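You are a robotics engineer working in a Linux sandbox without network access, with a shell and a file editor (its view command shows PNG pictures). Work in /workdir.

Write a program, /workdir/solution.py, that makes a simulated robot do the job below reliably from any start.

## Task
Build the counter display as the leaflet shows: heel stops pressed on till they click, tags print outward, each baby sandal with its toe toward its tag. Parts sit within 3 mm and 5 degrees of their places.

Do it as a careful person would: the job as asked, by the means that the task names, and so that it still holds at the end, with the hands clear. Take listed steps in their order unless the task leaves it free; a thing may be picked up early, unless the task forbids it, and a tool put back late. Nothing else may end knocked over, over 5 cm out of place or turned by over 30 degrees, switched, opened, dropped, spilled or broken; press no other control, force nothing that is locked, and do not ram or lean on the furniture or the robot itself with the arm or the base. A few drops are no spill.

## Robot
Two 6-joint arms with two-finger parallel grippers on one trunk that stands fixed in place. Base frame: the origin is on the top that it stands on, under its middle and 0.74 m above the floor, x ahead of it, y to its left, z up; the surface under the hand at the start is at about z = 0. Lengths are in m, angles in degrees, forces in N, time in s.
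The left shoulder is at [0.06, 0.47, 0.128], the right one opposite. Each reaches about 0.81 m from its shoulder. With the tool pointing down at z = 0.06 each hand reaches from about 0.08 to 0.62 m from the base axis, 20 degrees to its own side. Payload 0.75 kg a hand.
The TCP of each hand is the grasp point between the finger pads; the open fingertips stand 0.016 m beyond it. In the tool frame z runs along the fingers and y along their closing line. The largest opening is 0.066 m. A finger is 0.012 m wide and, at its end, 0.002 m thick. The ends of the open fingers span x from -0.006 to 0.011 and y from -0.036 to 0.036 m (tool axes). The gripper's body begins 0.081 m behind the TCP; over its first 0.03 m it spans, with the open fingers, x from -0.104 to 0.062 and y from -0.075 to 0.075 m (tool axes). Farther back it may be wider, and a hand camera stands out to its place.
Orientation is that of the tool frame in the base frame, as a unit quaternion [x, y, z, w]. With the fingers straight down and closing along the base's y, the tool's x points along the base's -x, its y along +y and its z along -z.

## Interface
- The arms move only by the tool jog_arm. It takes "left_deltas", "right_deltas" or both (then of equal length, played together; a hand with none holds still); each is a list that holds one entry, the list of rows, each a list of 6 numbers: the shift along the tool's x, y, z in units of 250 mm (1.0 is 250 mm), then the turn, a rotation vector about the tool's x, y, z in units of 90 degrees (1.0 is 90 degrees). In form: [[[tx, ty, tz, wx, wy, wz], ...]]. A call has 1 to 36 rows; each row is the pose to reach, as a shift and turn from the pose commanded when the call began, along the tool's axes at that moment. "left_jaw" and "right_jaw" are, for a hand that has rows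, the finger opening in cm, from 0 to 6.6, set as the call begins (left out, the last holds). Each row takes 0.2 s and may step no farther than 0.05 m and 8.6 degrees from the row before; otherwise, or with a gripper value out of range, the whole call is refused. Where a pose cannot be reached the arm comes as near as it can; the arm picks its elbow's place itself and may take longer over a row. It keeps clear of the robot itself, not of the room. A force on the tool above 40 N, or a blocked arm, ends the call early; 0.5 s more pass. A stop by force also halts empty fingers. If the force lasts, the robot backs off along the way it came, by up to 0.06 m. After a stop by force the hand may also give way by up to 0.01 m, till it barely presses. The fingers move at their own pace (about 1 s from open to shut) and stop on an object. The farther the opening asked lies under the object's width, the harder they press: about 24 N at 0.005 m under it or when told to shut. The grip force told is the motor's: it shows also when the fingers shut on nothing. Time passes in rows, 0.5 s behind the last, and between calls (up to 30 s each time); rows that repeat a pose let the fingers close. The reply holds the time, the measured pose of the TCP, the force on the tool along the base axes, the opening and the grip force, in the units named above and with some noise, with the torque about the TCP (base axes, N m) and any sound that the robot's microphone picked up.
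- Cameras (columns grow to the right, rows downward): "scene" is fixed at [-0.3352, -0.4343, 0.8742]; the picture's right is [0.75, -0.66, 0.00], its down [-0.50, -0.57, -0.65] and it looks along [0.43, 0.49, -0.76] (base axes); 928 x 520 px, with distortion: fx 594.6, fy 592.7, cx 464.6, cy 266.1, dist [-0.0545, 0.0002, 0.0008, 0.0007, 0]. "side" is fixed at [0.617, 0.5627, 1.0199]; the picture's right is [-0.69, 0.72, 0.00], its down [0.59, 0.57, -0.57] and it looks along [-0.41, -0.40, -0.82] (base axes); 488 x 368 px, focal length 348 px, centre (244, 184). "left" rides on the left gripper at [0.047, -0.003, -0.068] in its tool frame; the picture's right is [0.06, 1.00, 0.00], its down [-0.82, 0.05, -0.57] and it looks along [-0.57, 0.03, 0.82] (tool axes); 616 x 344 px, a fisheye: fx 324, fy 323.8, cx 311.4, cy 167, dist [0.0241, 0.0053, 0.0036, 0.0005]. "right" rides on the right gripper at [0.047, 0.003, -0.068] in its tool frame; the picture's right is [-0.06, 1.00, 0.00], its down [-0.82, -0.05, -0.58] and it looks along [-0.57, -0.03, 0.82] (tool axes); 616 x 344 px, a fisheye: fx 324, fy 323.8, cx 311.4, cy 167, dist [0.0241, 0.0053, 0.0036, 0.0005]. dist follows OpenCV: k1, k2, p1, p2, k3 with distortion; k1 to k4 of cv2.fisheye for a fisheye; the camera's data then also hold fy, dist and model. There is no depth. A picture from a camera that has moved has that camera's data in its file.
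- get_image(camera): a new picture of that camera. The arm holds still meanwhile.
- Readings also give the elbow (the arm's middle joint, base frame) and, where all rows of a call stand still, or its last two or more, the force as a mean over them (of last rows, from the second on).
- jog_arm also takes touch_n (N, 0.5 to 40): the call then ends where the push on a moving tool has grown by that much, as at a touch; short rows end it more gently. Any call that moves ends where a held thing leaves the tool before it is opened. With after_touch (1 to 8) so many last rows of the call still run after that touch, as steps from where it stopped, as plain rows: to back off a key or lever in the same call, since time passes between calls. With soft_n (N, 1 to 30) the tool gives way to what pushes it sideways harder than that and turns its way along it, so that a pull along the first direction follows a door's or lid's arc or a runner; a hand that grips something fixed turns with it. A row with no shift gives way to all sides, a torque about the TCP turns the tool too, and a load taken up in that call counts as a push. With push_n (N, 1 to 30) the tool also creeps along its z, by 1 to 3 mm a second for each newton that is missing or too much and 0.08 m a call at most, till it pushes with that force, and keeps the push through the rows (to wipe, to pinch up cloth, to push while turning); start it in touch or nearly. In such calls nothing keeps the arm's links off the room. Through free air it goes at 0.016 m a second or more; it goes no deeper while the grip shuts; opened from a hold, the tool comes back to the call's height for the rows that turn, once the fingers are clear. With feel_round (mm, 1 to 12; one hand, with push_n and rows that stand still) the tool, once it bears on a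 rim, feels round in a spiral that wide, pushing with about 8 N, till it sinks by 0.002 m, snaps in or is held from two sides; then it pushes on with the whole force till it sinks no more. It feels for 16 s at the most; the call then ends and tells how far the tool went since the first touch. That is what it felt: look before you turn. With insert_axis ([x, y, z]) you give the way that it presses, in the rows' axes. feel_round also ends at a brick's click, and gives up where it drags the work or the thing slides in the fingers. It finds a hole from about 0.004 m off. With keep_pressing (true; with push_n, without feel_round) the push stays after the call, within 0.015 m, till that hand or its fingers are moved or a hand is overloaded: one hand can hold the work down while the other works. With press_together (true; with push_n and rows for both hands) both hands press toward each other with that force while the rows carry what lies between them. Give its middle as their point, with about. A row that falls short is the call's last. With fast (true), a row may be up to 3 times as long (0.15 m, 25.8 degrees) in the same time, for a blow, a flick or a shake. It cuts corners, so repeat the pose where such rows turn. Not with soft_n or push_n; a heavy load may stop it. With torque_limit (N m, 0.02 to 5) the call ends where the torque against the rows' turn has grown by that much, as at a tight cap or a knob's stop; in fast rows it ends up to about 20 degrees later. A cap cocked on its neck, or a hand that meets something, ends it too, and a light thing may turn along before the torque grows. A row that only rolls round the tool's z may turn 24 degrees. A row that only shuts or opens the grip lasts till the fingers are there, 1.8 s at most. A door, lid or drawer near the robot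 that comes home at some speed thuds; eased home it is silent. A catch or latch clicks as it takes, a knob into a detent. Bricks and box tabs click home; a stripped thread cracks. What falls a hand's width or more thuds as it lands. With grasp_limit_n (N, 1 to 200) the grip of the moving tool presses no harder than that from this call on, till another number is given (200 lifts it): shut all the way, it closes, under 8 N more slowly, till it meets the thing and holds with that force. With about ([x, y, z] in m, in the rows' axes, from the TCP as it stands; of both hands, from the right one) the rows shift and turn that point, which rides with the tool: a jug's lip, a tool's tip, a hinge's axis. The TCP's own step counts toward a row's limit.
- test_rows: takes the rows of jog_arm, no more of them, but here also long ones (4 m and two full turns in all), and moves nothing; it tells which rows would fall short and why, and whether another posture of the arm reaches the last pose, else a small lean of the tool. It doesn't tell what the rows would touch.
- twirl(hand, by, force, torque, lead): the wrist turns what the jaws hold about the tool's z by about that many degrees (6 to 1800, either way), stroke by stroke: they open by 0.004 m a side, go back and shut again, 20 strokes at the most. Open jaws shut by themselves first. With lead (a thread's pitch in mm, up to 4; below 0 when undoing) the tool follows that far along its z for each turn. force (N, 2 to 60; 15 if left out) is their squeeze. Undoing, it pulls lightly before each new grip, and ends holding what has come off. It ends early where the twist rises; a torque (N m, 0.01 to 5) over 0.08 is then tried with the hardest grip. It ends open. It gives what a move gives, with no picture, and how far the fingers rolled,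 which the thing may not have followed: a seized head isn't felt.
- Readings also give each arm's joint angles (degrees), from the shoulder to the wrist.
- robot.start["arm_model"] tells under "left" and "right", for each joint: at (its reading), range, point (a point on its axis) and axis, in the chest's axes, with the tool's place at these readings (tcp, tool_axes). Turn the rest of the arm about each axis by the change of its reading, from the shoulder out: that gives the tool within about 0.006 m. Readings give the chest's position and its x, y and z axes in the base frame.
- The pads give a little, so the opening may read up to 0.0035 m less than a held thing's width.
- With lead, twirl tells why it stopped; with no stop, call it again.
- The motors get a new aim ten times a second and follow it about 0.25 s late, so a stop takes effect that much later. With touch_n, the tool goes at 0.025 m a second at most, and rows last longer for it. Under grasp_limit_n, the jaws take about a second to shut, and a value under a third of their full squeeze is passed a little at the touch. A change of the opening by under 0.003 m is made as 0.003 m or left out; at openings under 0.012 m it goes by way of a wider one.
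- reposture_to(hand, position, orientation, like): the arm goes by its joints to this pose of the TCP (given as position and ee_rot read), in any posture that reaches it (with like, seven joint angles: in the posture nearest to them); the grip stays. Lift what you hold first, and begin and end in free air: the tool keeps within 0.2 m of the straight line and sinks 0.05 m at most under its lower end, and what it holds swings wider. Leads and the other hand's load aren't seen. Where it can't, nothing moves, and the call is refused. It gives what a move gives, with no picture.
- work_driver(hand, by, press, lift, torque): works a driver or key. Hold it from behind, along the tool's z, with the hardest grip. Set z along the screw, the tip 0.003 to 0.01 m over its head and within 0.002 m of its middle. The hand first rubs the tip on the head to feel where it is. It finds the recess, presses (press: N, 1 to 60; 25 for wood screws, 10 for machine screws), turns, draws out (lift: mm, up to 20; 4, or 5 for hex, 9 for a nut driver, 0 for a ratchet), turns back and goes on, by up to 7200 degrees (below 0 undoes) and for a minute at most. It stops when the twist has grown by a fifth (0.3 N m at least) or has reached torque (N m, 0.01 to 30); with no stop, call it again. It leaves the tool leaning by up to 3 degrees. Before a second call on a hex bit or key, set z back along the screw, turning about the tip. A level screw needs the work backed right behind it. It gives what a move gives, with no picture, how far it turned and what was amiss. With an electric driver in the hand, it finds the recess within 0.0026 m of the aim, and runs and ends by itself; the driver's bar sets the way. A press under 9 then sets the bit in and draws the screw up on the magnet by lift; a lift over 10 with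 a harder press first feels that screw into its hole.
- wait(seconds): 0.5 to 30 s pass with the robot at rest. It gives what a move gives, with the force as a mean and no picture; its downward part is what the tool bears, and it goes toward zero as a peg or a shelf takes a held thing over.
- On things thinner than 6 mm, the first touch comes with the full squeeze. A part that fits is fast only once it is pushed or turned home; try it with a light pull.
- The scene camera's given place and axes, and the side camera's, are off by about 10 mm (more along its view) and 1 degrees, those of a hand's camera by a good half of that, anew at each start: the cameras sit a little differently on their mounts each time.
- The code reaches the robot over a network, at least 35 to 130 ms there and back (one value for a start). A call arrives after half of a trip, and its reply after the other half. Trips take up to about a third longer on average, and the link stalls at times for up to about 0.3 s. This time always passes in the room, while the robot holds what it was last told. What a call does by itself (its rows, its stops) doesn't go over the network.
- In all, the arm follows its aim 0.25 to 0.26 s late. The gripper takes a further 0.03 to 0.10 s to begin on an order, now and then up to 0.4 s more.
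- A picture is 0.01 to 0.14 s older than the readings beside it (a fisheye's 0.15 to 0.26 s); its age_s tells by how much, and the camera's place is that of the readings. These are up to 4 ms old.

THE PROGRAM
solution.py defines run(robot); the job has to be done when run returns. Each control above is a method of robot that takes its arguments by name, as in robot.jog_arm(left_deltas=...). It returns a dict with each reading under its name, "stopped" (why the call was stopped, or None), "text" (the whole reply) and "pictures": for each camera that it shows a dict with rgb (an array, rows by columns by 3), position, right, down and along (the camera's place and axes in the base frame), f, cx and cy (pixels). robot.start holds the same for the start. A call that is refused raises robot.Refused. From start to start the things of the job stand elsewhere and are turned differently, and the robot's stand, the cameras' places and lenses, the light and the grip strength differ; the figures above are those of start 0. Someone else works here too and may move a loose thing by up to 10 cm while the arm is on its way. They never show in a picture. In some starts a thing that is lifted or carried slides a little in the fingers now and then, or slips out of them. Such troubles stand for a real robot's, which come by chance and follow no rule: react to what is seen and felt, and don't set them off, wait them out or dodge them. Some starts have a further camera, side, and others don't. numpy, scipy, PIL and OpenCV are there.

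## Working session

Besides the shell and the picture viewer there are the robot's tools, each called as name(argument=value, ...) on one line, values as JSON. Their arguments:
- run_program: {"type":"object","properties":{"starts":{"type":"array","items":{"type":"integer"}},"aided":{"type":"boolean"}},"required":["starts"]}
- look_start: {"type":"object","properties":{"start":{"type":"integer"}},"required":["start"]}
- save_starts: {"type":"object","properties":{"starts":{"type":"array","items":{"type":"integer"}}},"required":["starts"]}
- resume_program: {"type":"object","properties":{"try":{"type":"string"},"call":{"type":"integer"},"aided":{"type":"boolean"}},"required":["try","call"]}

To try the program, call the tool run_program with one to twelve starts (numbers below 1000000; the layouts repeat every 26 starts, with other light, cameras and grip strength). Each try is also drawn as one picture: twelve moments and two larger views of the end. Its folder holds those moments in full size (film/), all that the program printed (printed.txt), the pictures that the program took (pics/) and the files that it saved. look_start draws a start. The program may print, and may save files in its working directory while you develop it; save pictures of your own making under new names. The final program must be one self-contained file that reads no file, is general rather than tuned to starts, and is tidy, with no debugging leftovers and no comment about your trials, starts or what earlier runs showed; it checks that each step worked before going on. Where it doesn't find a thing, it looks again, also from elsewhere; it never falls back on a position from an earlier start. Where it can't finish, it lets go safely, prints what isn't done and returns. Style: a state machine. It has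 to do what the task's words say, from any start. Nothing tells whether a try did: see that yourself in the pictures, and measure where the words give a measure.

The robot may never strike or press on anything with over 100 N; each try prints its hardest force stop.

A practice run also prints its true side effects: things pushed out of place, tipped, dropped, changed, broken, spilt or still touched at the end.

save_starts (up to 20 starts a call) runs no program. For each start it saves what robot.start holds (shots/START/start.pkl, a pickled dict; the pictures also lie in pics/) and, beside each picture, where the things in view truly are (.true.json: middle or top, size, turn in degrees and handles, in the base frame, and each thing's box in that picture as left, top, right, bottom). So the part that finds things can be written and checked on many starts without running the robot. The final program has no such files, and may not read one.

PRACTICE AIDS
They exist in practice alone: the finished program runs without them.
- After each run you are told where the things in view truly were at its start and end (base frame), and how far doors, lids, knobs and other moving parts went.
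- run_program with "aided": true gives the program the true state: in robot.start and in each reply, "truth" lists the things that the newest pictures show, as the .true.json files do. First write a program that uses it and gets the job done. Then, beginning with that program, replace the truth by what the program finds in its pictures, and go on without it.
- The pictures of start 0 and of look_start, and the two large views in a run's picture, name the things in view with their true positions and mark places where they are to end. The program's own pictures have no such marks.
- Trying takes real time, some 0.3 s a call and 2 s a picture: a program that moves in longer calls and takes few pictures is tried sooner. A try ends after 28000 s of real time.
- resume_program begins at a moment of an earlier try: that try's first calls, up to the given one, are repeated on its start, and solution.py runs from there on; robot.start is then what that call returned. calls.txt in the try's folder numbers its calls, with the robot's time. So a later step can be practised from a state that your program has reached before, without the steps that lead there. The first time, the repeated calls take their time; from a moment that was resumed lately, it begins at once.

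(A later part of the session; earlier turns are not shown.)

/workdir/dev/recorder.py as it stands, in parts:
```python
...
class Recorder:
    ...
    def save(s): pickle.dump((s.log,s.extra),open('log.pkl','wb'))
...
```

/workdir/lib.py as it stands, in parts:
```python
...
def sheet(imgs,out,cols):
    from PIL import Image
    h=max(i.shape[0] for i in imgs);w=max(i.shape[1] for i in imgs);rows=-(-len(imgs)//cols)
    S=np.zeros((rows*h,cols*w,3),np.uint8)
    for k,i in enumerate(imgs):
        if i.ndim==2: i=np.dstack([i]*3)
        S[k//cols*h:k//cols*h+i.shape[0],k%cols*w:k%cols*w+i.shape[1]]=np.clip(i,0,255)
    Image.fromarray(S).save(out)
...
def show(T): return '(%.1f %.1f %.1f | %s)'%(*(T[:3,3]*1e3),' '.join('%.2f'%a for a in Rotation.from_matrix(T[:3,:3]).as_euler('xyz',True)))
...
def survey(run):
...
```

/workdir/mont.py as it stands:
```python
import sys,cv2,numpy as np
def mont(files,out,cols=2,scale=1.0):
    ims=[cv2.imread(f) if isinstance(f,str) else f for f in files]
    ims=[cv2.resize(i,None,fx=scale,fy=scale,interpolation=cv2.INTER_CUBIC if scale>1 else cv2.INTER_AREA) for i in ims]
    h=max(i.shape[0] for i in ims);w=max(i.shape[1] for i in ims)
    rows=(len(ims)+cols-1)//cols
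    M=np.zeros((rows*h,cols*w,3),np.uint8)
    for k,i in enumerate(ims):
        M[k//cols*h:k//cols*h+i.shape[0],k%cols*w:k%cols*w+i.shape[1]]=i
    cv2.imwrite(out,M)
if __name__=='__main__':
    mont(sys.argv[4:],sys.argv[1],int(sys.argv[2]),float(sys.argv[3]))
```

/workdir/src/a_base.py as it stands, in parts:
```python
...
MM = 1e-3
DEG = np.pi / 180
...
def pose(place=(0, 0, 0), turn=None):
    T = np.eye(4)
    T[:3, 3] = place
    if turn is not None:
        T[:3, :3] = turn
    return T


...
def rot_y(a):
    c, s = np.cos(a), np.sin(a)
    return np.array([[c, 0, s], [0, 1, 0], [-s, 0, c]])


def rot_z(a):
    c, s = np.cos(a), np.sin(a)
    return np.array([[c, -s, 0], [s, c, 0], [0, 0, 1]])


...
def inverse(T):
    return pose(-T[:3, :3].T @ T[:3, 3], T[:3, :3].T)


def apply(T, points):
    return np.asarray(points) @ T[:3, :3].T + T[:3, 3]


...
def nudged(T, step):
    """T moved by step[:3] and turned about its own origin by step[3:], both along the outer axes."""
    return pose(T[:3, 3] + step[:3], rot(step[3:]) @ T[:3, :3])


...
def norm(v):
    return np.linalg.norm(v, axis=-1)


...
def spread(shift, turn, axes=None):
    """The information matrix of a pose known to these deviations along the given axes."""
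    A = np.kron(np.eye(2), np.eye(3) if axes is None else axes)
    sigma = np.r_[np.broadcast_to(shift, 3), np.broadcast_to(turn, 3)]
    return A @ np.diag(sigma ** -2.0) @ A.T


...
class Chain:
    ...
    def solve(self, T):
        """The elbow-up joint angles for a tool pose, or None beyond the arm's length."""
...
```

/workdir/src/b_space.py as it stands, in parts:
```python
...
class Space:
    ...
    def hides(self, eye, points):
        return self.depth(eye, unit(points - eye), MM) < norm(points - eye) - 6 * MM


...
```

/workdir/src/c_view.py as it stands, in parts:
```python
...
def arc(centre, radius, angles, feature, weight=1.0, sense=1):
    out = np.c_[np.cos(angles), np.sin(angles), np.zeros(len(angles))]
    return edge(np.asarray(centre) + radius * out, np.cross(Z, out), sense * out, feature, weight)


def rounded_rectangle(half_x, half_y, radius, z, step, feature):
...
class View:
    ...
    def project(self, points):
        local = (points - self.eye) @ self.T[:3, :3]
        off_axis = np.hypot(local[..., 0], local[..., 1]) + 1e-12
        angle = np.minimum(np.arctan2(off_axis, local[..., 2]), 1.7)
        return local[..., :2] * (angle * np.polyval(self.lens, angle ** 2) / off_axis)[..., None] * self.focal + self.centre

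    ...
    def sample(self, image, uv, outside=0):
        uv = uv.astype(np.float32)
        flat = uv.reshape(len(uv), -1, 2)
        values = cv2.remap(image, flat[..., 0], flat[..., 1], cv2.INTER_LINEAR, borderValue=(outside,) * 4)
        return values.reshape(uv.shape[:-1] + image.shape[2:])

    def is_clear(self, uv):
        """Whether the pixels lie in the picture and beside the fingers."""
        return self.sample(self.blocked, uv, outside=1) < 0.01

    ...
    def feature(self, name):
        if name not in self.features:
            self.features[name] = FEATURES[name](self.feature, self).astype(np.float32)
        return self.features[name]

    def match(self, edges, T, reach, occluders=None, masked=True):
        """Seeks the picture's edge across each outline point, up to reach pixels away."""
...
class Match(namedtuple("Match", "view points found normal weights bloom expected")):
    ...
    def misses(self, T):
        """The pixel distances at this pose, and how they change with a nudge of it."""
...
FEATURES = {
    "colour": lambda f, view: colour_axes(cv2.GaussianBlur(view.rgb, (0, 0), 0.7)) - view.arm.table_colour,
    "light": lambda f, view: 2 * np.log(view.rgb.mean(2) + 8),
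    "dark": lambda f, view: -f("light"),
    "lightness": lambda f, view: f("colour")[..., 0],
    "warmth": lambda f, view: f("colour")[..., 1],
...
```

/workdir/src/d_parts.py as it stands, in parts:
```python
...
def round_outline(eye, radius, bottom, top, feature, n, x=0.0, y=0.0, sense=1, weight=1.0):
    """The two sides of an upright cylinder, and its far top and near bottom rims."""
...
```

View /workdir/v/a.png

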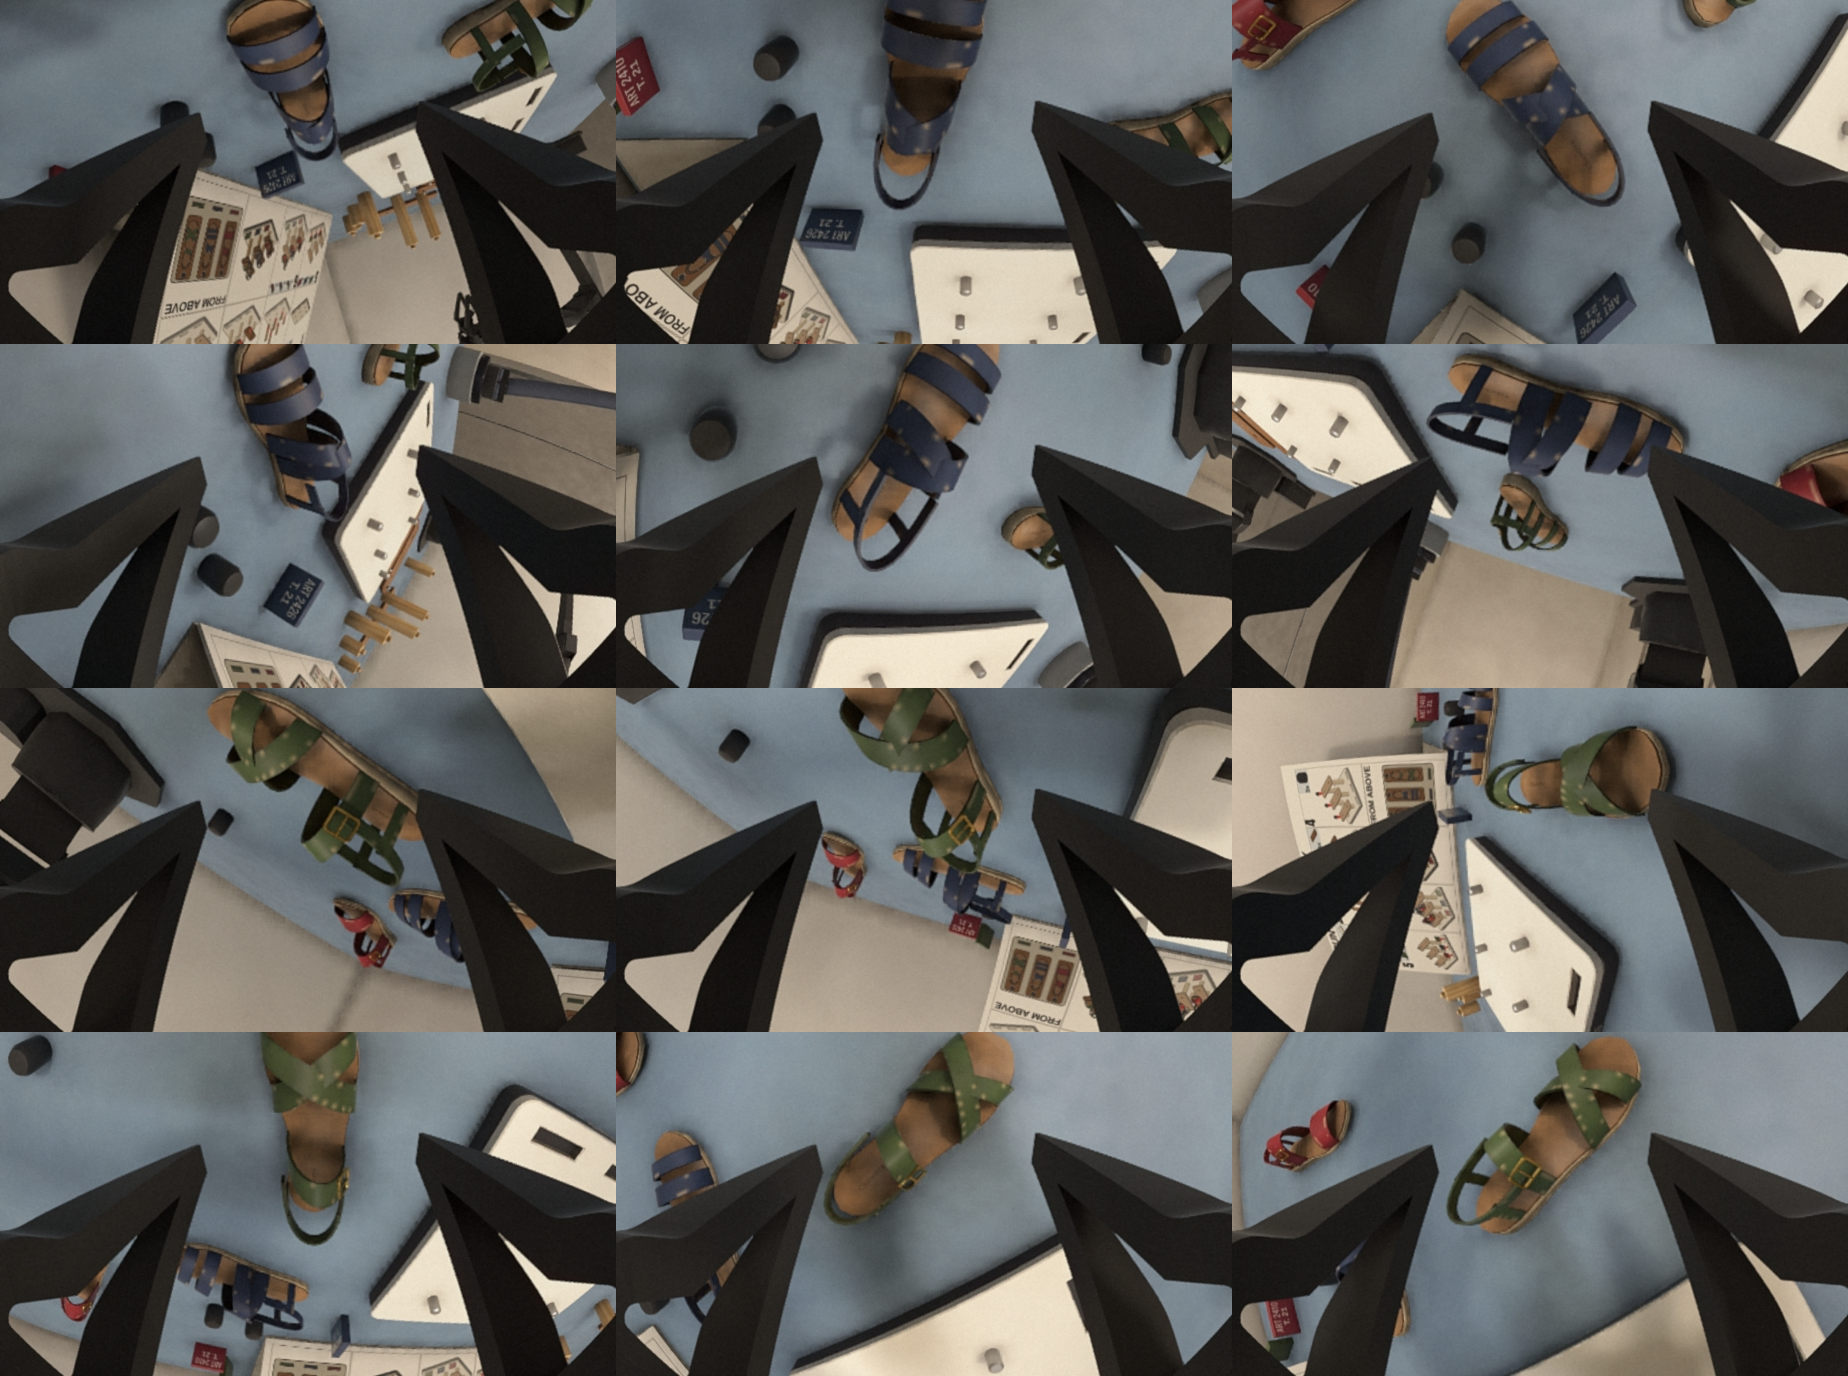

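View /workdir/v/b.png

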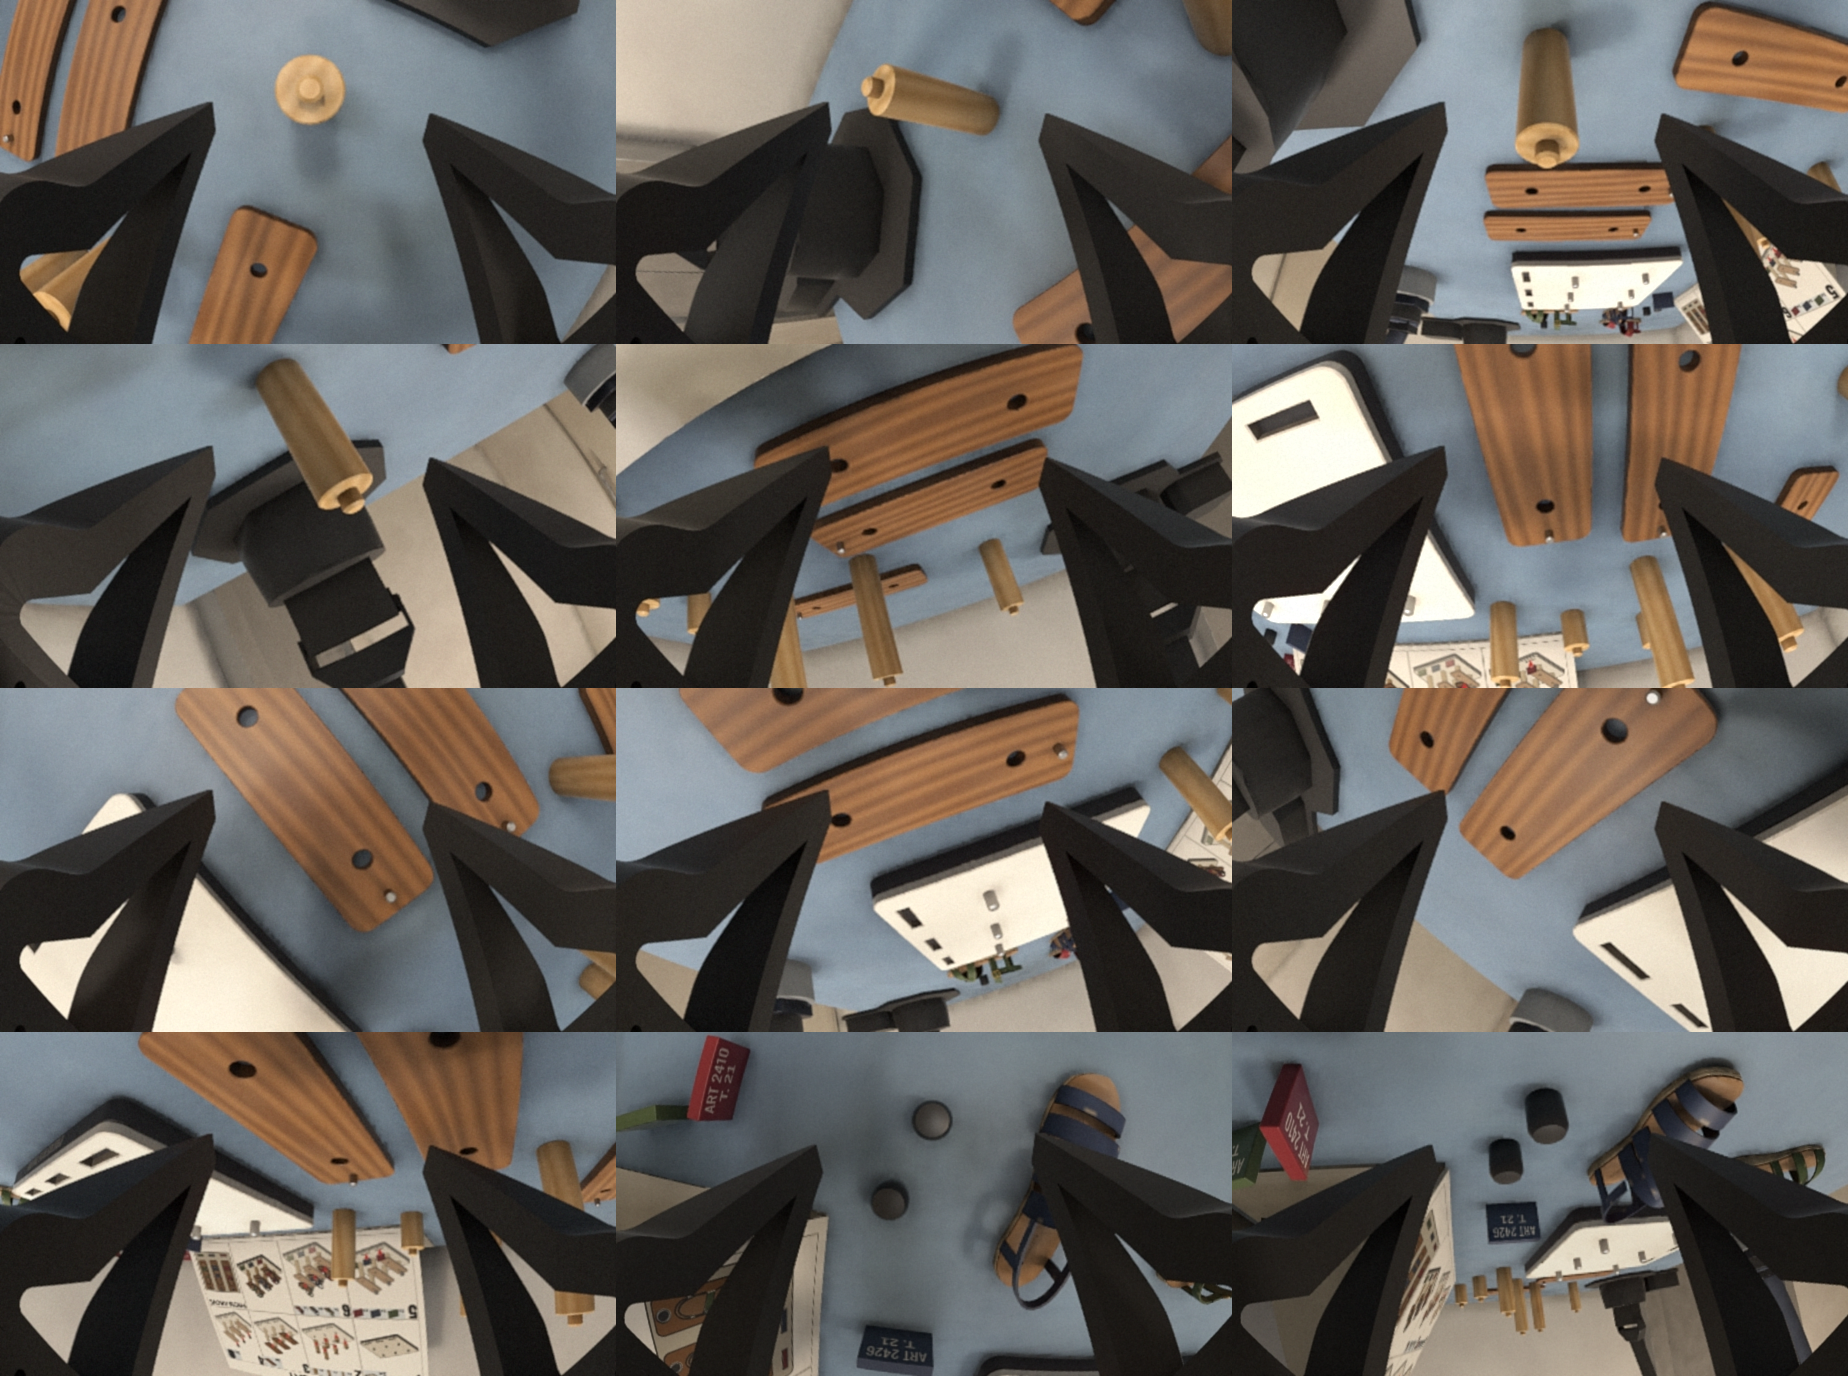

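```bash
cd /workdir && cat >> lib.py <<'E'
def fit_shape(views,make,T,p,free,pose_prior,reaches=(6,3,2,2),occluders=None,psig=None,verbose=True):
    """make(p)->outline(eye); p dict; per view small pose slack"""
    p=dict(p);p0=dict(p)
    for reach in reaches:
      for rep in range(2):
        n=6+len(free);H=np.zeros((n,n));g=np.zeros(n);res=[];exp=0
        for v in views:
            eye=apply(inverse(T),v.eye);E=make(p)(eye);P=np.vstack([e.points for e in E])
            occ=occluders(p,T) if callable(occluders) else occluders
            m=v.match(E,T,reach,occ);exp+=m.expected
            if not len(m.points): continue
            idx=np.argmin(norm(m.points[:,None]-P[None]),1)
            miss,J=m.misses(T);cols=[]
            for k in free:
                q=dict(p);q[k]+=1e-5;P2=np.vstack([e.points for e in make(q)(eye)])
                cols.append(((v.project(apply(T,P2[idx]))-v.project(apply(T,P[idx])))*m.normal).sum(1)/1e-5)
            Jv=J[:,:3];J=np.c_[J,np.array(cols).reshape(len(free),-1).T] if free else J
            s=np.zeros(3)
            for it in range(3):
                r=miss+Jv@s;w=m.weights/(1+(r/(.3*reach+.1))**2)/.36
                A=Jv.T@(Jv*w[:,None])+np.eye(3)/(.4*MM)**2;s=-np.linalg.solve(A,Jv.T@(w*miss))
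            C=J.T@(Jv*w[:,None]);H+=J.T@(J*w[:,None])-C@np.linalg.solve(A,C.T);g+=J.T@(w*(miss+Jv@s));res+=list(miss+Jv@s)
        H[:6,:6]+=pose_prior
        for i,k in enumerate(free): sg=(psig or {}).get(k,3*MM);H[6+i,6+i]+=sg**-2;g[6+i]+=(p[k]-p0[k])*sg**-2
        d=-np.linalg.solve(H,g);T=nudged(T,d[:6])
        for i,k in enumerate(free): p[k]+=d[6+i]
    sd=np.sqrt(np.diag(np.linalg.inv(H)))
    if verbose: print(show(T),'n',len(res),'of %.0f'%exp,'med %.2f'%np.median(np.abs(res)),' '.join('%s=%.2f±%.2f'%(k,p[k]*1e3,sd[6+i]*1e3) for i,k in enumerate(free)))
    return T,p
def crop(view,c,r,scale=4,outline=None,T=None,occ=None):
    u=view.project(np.array(c,float));big=cv2.resize(view.rgb,None,fx=scale,fy=scale,interpolation=cv2.INTER_CUBIC).clip(0,255)
    big=(255*(big/255)**.7).astype(np.uint8)
    if outline is not None:
        for e in outline(apply(inverse(T),view.eye)):
            W=apply(T,e.points)
            if occ is not None and len(W): W=W[~occ.hides(view.eye,W)]
            for w in (view.project(W)+.5)*scale-.5: cv2.circle(big,tuple(int(round(x*16)) for x in w),20,(0,255,255),-1,cv2.LINE_AA,4)
    big=cv2.copyMakeBorder(big,*[r*scale*2]*4,cv2.BORDER_CONSTANT);a=((u+r)*scale).astype(int).clip(0,None)
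    return big[a[1]:a[1]+2*r*scale,a[0]:a[0]+2*r*scale]
E
cat > t1.py <<'E'
exec(open('lib.py').read())
LEVEL=spread([.01,.01,.02*MM],[1e-4,1e-4,.1])
for run in('011_start30','011_start56'):
    views,arms,extra=survey(run)
    def post(p):
        def o(eye):
            s,far,near=round_outline(eye,p['r'],0.002,p['h']-.002,'warmth',14)
            _,far,near=round_outline(eye,p['r'],p['b'],p['h'],'warmth',10)
            nt=round_outline(eye,p['rr'],p['hh'],p['hh'],'light',10)[2]
            nt=nt._replace(outward=nt.outward)
            ts,tf,_=round_outline(eye,p['rt'],p['h']+.001,p['t']-.002,'warmth',4)
            tf=round_outline(eye,p['rc'],p['t'],p['t'],'warmth',4)[1]
            return s+[far,near,nt,tf]+ts
        return o
    vs=[v for v in views if v.tag=='post']
    T,p=fit_shape(vs,post,pose((.233,.419,0)),dict(r=.013,h=.075,b=0.0,rt=.0047,t=.083,rc=.0035,rr=.013,hh=.075),['r','h','b','rt','rc','hh'],spread([.01,.01,.02*MM],1e-4))
    ims=[crop(v,apply(T,Z*.05),75,3,post(p),T) for v in vs]
    def shelf(p):
        def o(eye):
            E=[]
            for e in rounded_rectangle(p['l'],p['w'],p['c'],p['t'],.0071,'warmth'):
                facing=((eye-e.points)*e.outward).sum(1).mean()>0.02
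                E.append(e._replace(feature='light') if facing else e)
            for x in(p['a'],p['b']): E.append(arc((x,0,p['t']),p['r'],np.arange(12)*30*DEG,'warmth',sense=-1))
            E+=round_outline(eye,p['rp'],p['t']+.002,.016,'cool',3,p['px'],0)[0]+[round_outline(eye,p['rp'],0,p['pt'],'cool',3,p['px'],0)[1]]
            return E
        return o
    FEATURES['cool']=lambda f,v:-f('warmth')
    vs=[v for v in views if v.tag=='shelf']
    T,p=fit_shape(vs,shelf,pose((.258,.204,0),rot_z(-1*DEG)),dict(l=.088,w=.029,c=.008,t=.008,a=-.05,b=.05,r=.0053,rp=.0025,px=.076,pt=.017),['l','w','c','t','a','b','r','rp','px','pt'],LEVEL,(10,6,3,2,2),psig=dict(a=.01,b=.01,px=.01))
    ims+=[crop(v,apply(T,X*.05),75,3,shelf(p),T) for v in vs[:4]]
    def stop(p):
        def o(eye):
            s,far,near=round_outline(eye,p['r'],0.002,.018,'dark',6)
            _,far,near=round_outline(eye,p['r'],p['b'],p['h'],'dark',8)
            return s+[far,near]
        return o
    vs=[v for v in views if v.tag=='stop']
    T,p=fit_shape(vs,stop,pose((.485,-.272,0)),dict(r=.01,h=.02,b=0.),['r','h','b'],spread([.01,.01,.02*MM],1e-4))
    ims+=[crop(v,apply(T,Z*.01),37,6,stop(p),T) for v in vs]
sheet(ims,'v/a.png',4)
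E
python3 t1.py
```

```text
(232.3 415.4 -0.0 | 0.00 -0.00 -0.00) n 220 of 260 med 0.23 r=12.85±0.04 h=74.42±0.22 b=0.45±0.32 rt=4.88±0.07 rc=3.50±0.35 hh=74.12±0.22
(256.8 200.7 0.0 | 0.00 -0.01 -0.69) n 414 of 501 med 0.26 l=88.08±0.18 w=28.98±0.05 c=10.23±0.31 t=8.29±0.26 a=-49.09±0.17 b=49.69±0.17 r=4.50±0.06 rp=2.01±0.08 px=74.88±0.19 pt=17.04±0.34
(485.9 -274.1 0.0 | 0.00 -0.00 -0.00) n 78 of 78 med 0.47 r=9.77±0.06 h=19.98±0.47 b=1.24±0.51
(231.9 415.4 -0.0 | 0.00 -0.00 -0.00) n 212 of 260 med 0.21 r=12.83±0.04 h=74.31±0.20 b=0.25±0.31 rt=4.87±0.09 rc=3.12±0.35 hh=73.86±0.20
(257.2 200.8 0.0 | -0.00 -0.01 -0.65) n 384 of 490 med 0.21 l=87.74±0.18 w=28.92±0.05 c=10.54±0.30 t=8.37±0.25 a=-48.57±0.19 b=48.66±0.18 r=4.82±0.07 rp=1.89±0.07 px=74.87±0.18 pt=16.98±0.33
(485.8 -274.2 0.0 | 0.00 -0.00 -0.00) n 77 of 78 med 0.45 r=9.70±0.06 h=19.95±0.46 b=1.12±0.51
```

View /workdir/v/a.png

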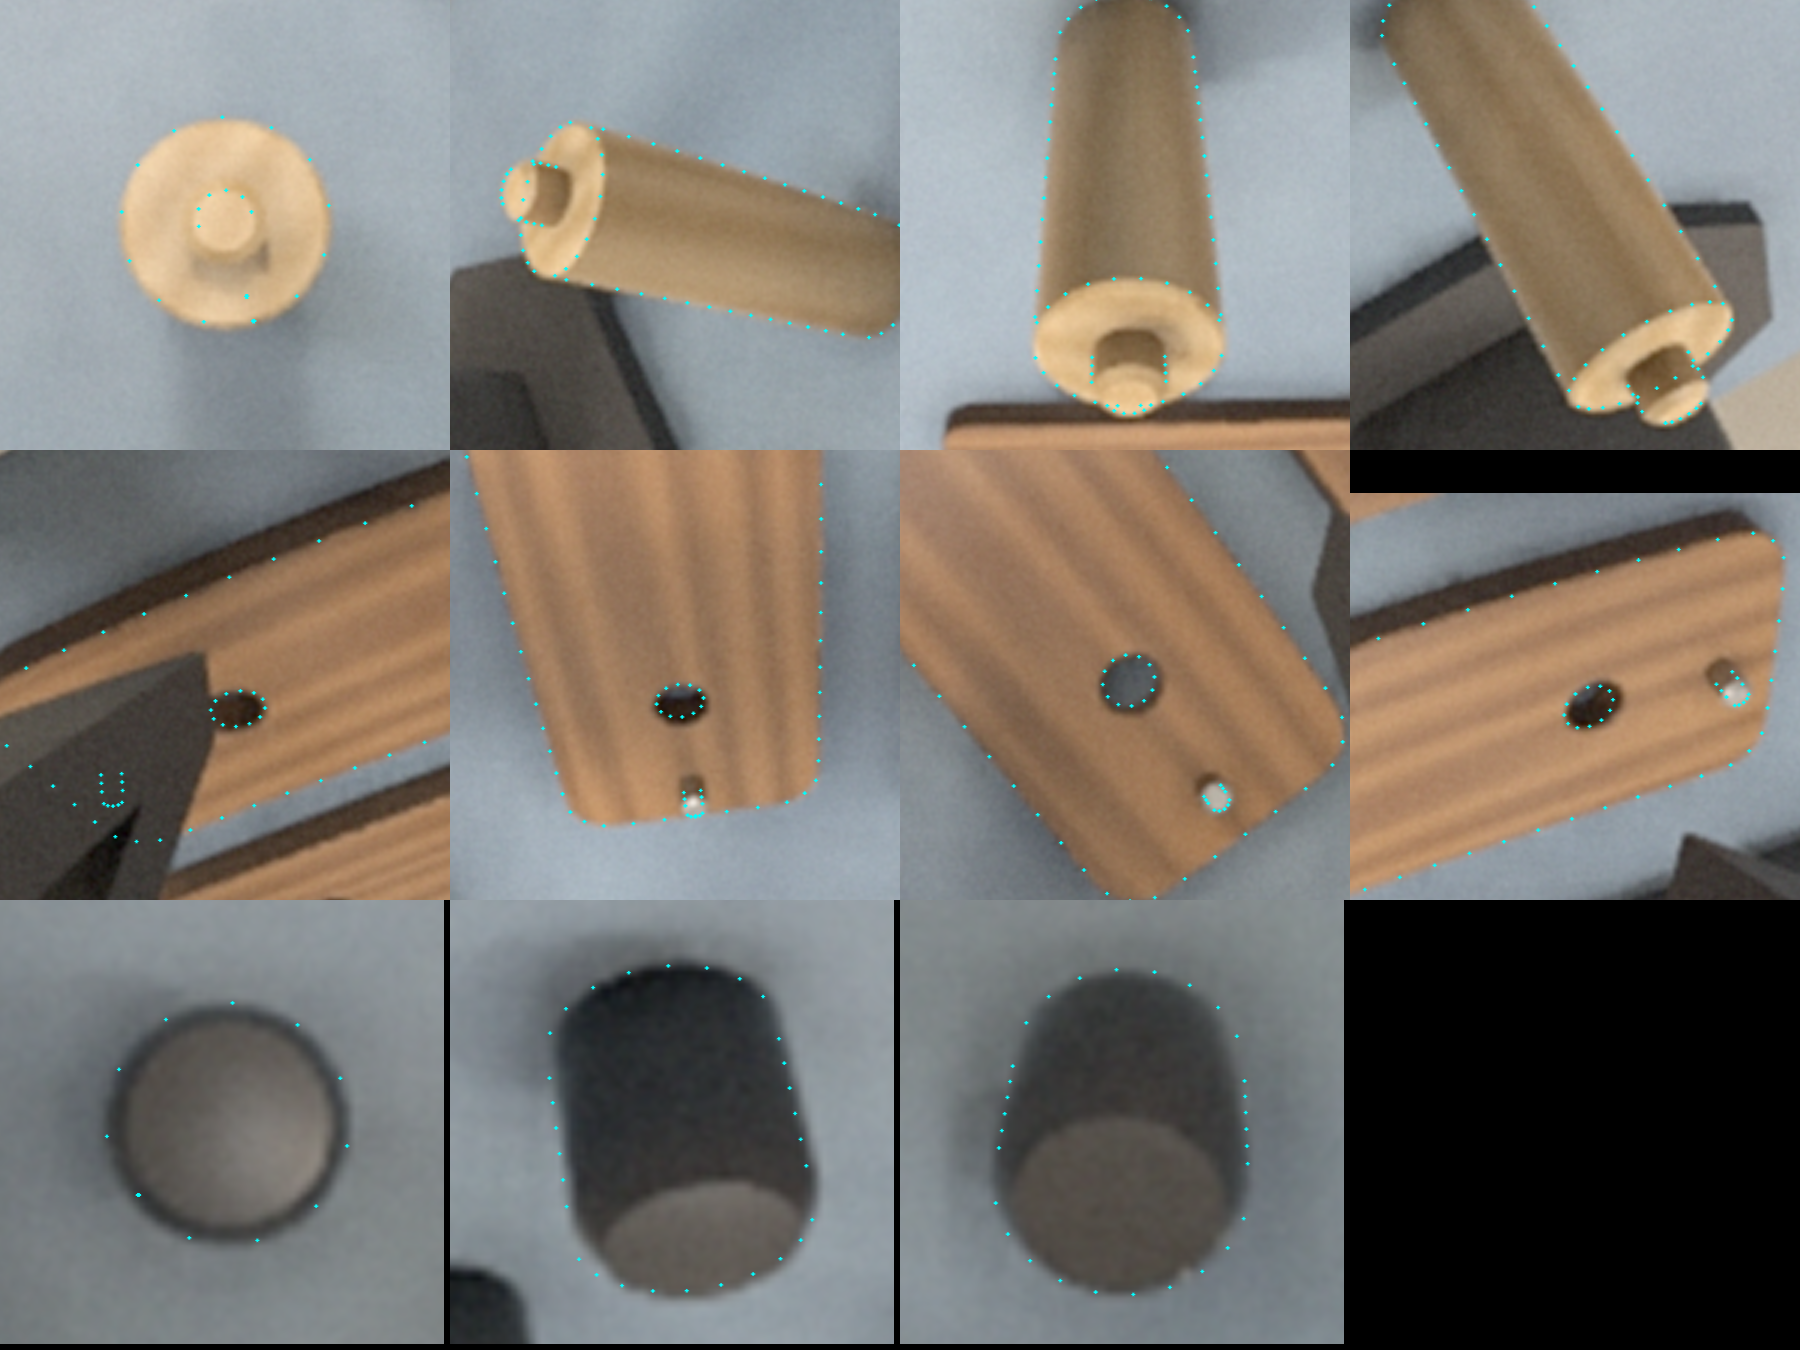

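```bash
cd /workdir && cat > t2.py <<'E'
exec(open('lib.py').read())
runs=[survey(r)[0] for r in('011_start30','011_start56')]
S={'red':('sandal4',(.450,-.411),-108),'blue':('sandal9',(.408,-.253),-12),'green':('sandal14',(.244,-.229),-74)}
rows=[]
g=np.stack(np.meshgrid(np.arange(-75,76),np.arange(-32,33),np.arange(0,62),indexing='ij'),-1)*MM
for name,(tag,c,yaw) in S.items():
    vs=[v for r in runs for v in r if v.tag==tag]
    T=pose((c[0]+.001,c[1]-.0025,0),rot_z((yaw+90)*DEG))
    cnt=np.zeros(g.shape[:3]);st=cnt.copy();tb=cnt.copy();col=np.zeros(g.shape)
    for v in vs:
        uv=v.project(apply(T,g));c_=v.is_clear(uv);C=v.sample(v.feature('colour'),uv)
        if name=='red': s=C[...,2]<-.22
        elif name=='green': s=C[...,2]>.09
        else: s=(C[...,1]<.2)&((C[...,0]<-.6)|(C[...,2]<-.04))
        s|=C[...,0]<-1.4
        cnt+=c_;st+=c_*s;tb+=c_*(abs(C[...,1])<.15)*(C[...,0]>-.6)*(abs(C[...,2])<.04)
    occ=(tb<=.08*cnt)&(cnt>5);strap=occ&(st>=.85*cnt)
    def proj(ax,rev):
        o=np.moveaxis(occ,ax,0);s=np.moveaxis(strap,ax,0)
        if rev:o,s=o[::-1],s[::-1]
        d=np.argmax(s,0)/len(s);im=np.where(s.any(0)[...,None],np.stack([255-200*d,60+0*d,60+0*d],-1),np.where(o.any(0)[...,None],[200,170,120],[30,30,50]))
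        return im
    ims=[proj(2,True).transpose(1,0,2)[::-1],proj(1,False).transpose(1,0,2)[::-1],proj(1,True).transpose(1,0,2)[::-1]]
    for im in ims:
        im=cv2.resize(im.astype(np.uint8),None,fx=4,fy=4,interpolation=cv2.INTER_NEAREST)
        im[:,(np.arange(5,151,10)*4+2)]//=2;im[:,75*4+2]=255
        if len(im)==65*4: im[np.arange(2,65,10)*4+2]//=2
        else: im[len(im)-2-np.arange(0,62,10)*4]//=2
        rows.append(im)
sheet(rows,'v/a.png',3)
ims=[]
for r in runs:
    for v in r:
        if v.tag=='leaflet': ims.append(v.rgb)
sheet(ims,'v/b.png',3)
E
python3 t2.py
```

```text
(no output)
```

View /workdir/v/a.png

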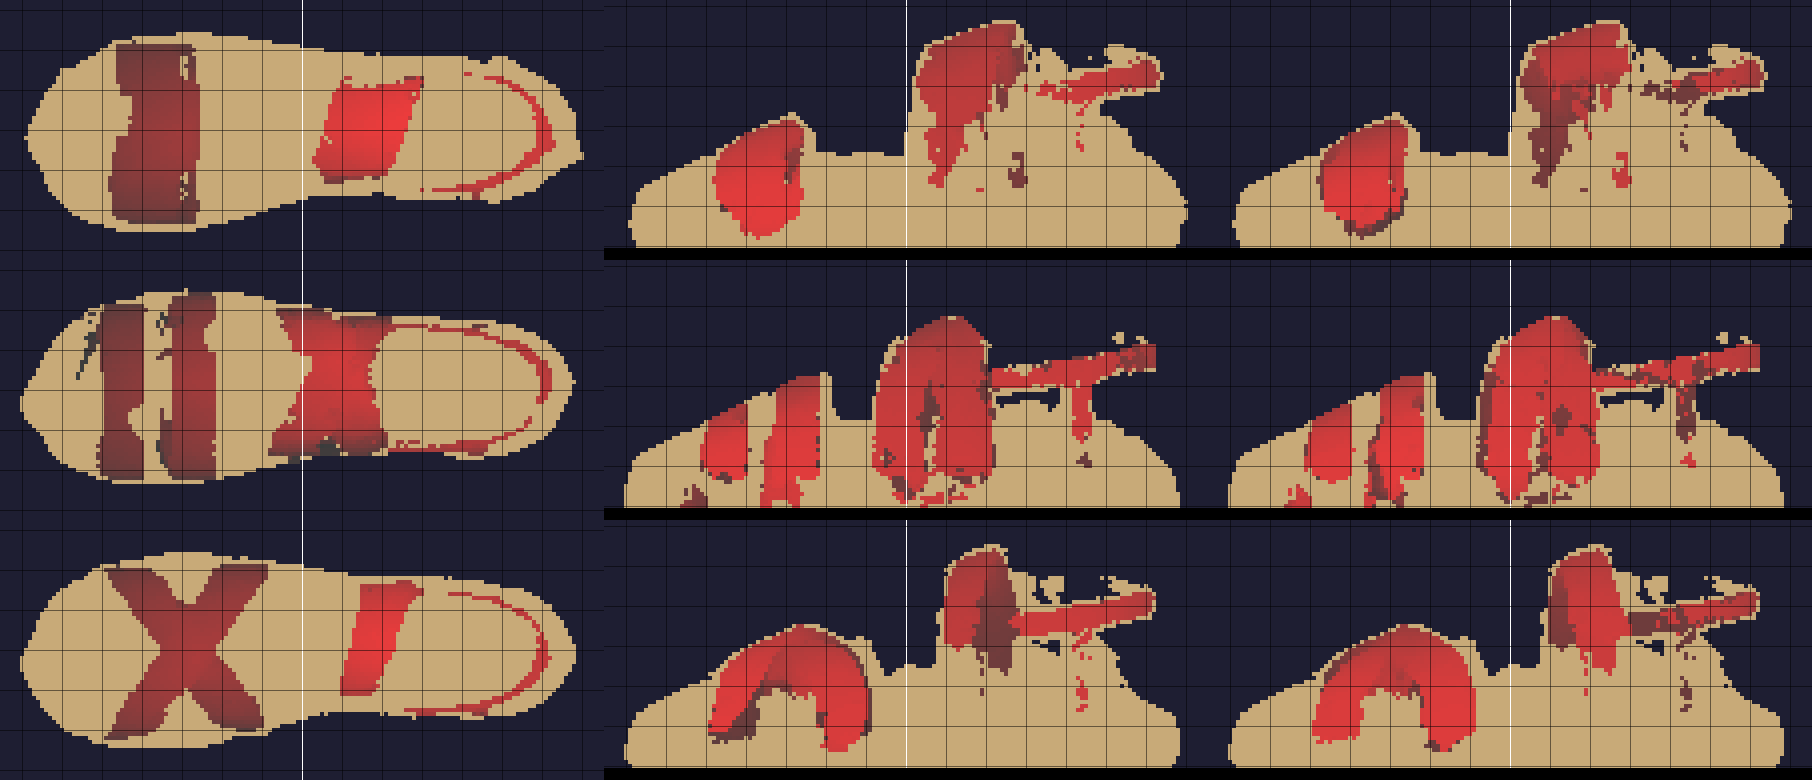

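View /workdir/v/b.png

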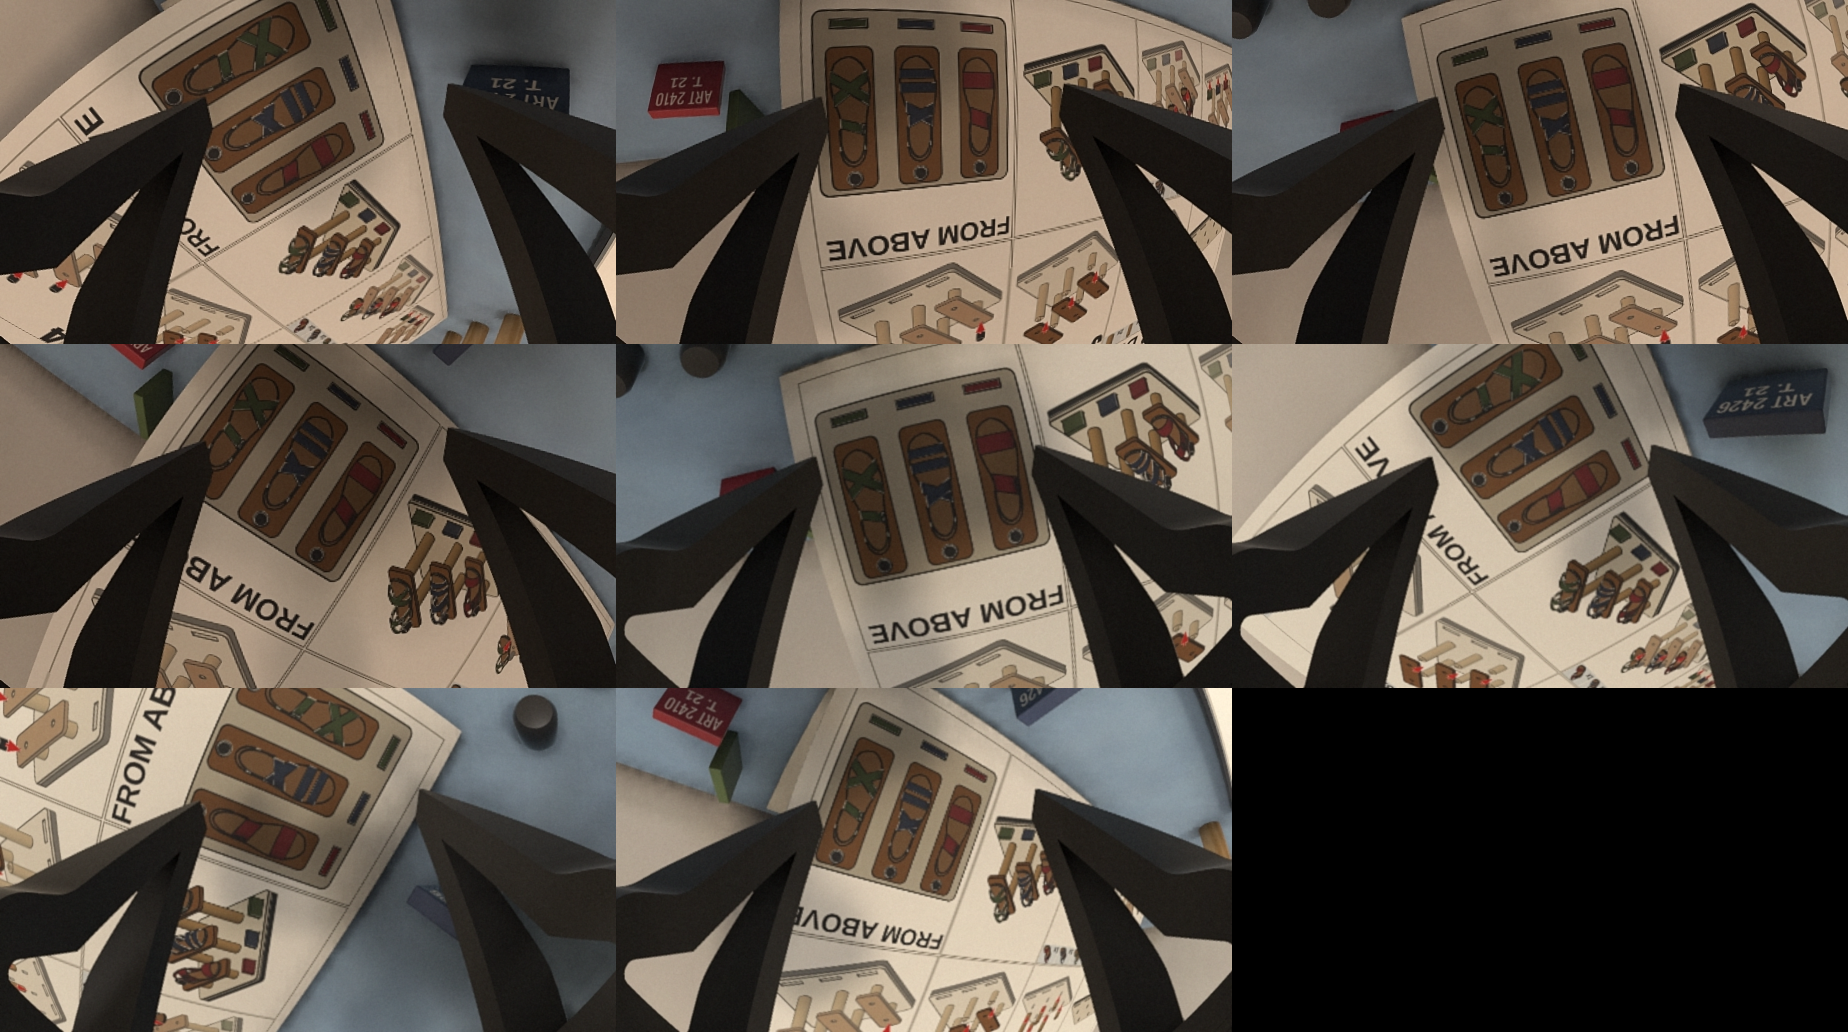

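```bash
cd /workdir && cat > t2.py <<'E'
exec(open('lib.py').read())
from scipy.optimize import minimize
data=[survey(r) for r in('011_start30','011_start56')]
out=[]
for views,arms,extra in data:
    L=extra['leaflet'];print(show(L),show(extra['plate']))
    vs=[v for v in views if v.tag=='leaflet']
    def rect(v,off,lean,res=.00025):
        P=L@pose((-.097+off,0,0),rot_y(lean))
        yy,zz=np.meshgrid(np.arange(-.1,-.215,-res),np.arange(.135,0,-res))
        uv=v.project(apply(P,np.stack([0*yy,yy,zz],-1)));return v.sample(v.rgb,uv),v.is_clear(uv)
    def cost(x):
        R=[rect(v,x[0]*MM,x[1]*DEG,.001) for v in vs];G=[np.log(r.mean(2)+8) for r,c in R];G=[g-cv2.GaussianBlur(g,(0,0),4) for g in G];C=[cv2.erode(c.astype(np.uint8),np.ones((7,7)))>0 for r,c in R]
        return -np.mean([np.corrcoef(G[i][C[i]&C[j]],G[j][C[i]&C[j]])[0,1] for i in range(4) for j in range(i)])
    b=min(((cost((o,l)),o,l) for o in range(-12,13,2) for l in range(12,30,2)));r=minimize(cost,b[1:],method='Nelder-Mead');print(r.x,r.fun)
    out+=[rect(v,r.x[0]*MM,r.x[1]*DEG,.000125) for v in vs]
ref=out[1][0].mean(2);acc=0;wt=0
def hp(g): g=np.log(g+8);return (cv2.GaussianBlur(g,(0,0),2)-cv2.GaussianBlur(g,(0,0),25)).astype(np.float32)
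for im,c in out:
    W=np.eye(3,dtype=np.float32);m=cv2.erode(c.astype(np.uint8),np.ones((25,25)))
    a,b=hp(ref),hp(im.mean(2))*m;s=cv2.phaseCorrelate(a,b.astype(np.float32))[0];W[:2,2]=s
    cc,W=cv2.findTransformECC(a,hp(im.mean(2)),W,cv2.MOTION_HOMOGRAPHY,(3,100,1e-6),m,5);print(cc)
    im2=cv2.warpPerspective(im,W,a.shape[::-1],flags=cv2.INTER_CUBIC|cv2.WARP_INVERSE_MAP);m2=cv2.warpPerspective(m,W,a.shape[::-1],flags=cv2.WARP_INVERSE_MAP)[...,None]*(cc>.8)
    w=cv2.GaussianBlur(m2.astype(np.float32),(0,0),5)[...,None]*m2
    acc=acc+w*im2/np.median(im2[m2[...,0]>0],0)*110 if cc>.8 else acc;wt=wt+w
im=(acc/(wt+1e-6));im=im+1.0*(im-cv2.GaussianBlur(im,(0,0),4));np.save('v/panel.npy',im)
sheet([im*1.3],'v/a.png',1)
E
python3 t2.py
```

```text
(632.0 -4.0 0.0 | 0.00 0.00 0.00) (304.1 -3.3 0.0 | -0.00 0.00 0.02)
[-2.58 28.53] -0.7922674314423949
(632.0 -4.0 0.0 | 0.00 0.00 0.00) (304.3 -3.1 0.0 | -0.00 0.00 0.04)
[-3.42 28.49] -0.8436685299224718
0.5987354834502525
1.0000000029950238
0.6970194029840492
0.6605494876577823
0.6257852694107497
0.6783791561228727
0.6015165504414961
0.6642353646717043
```

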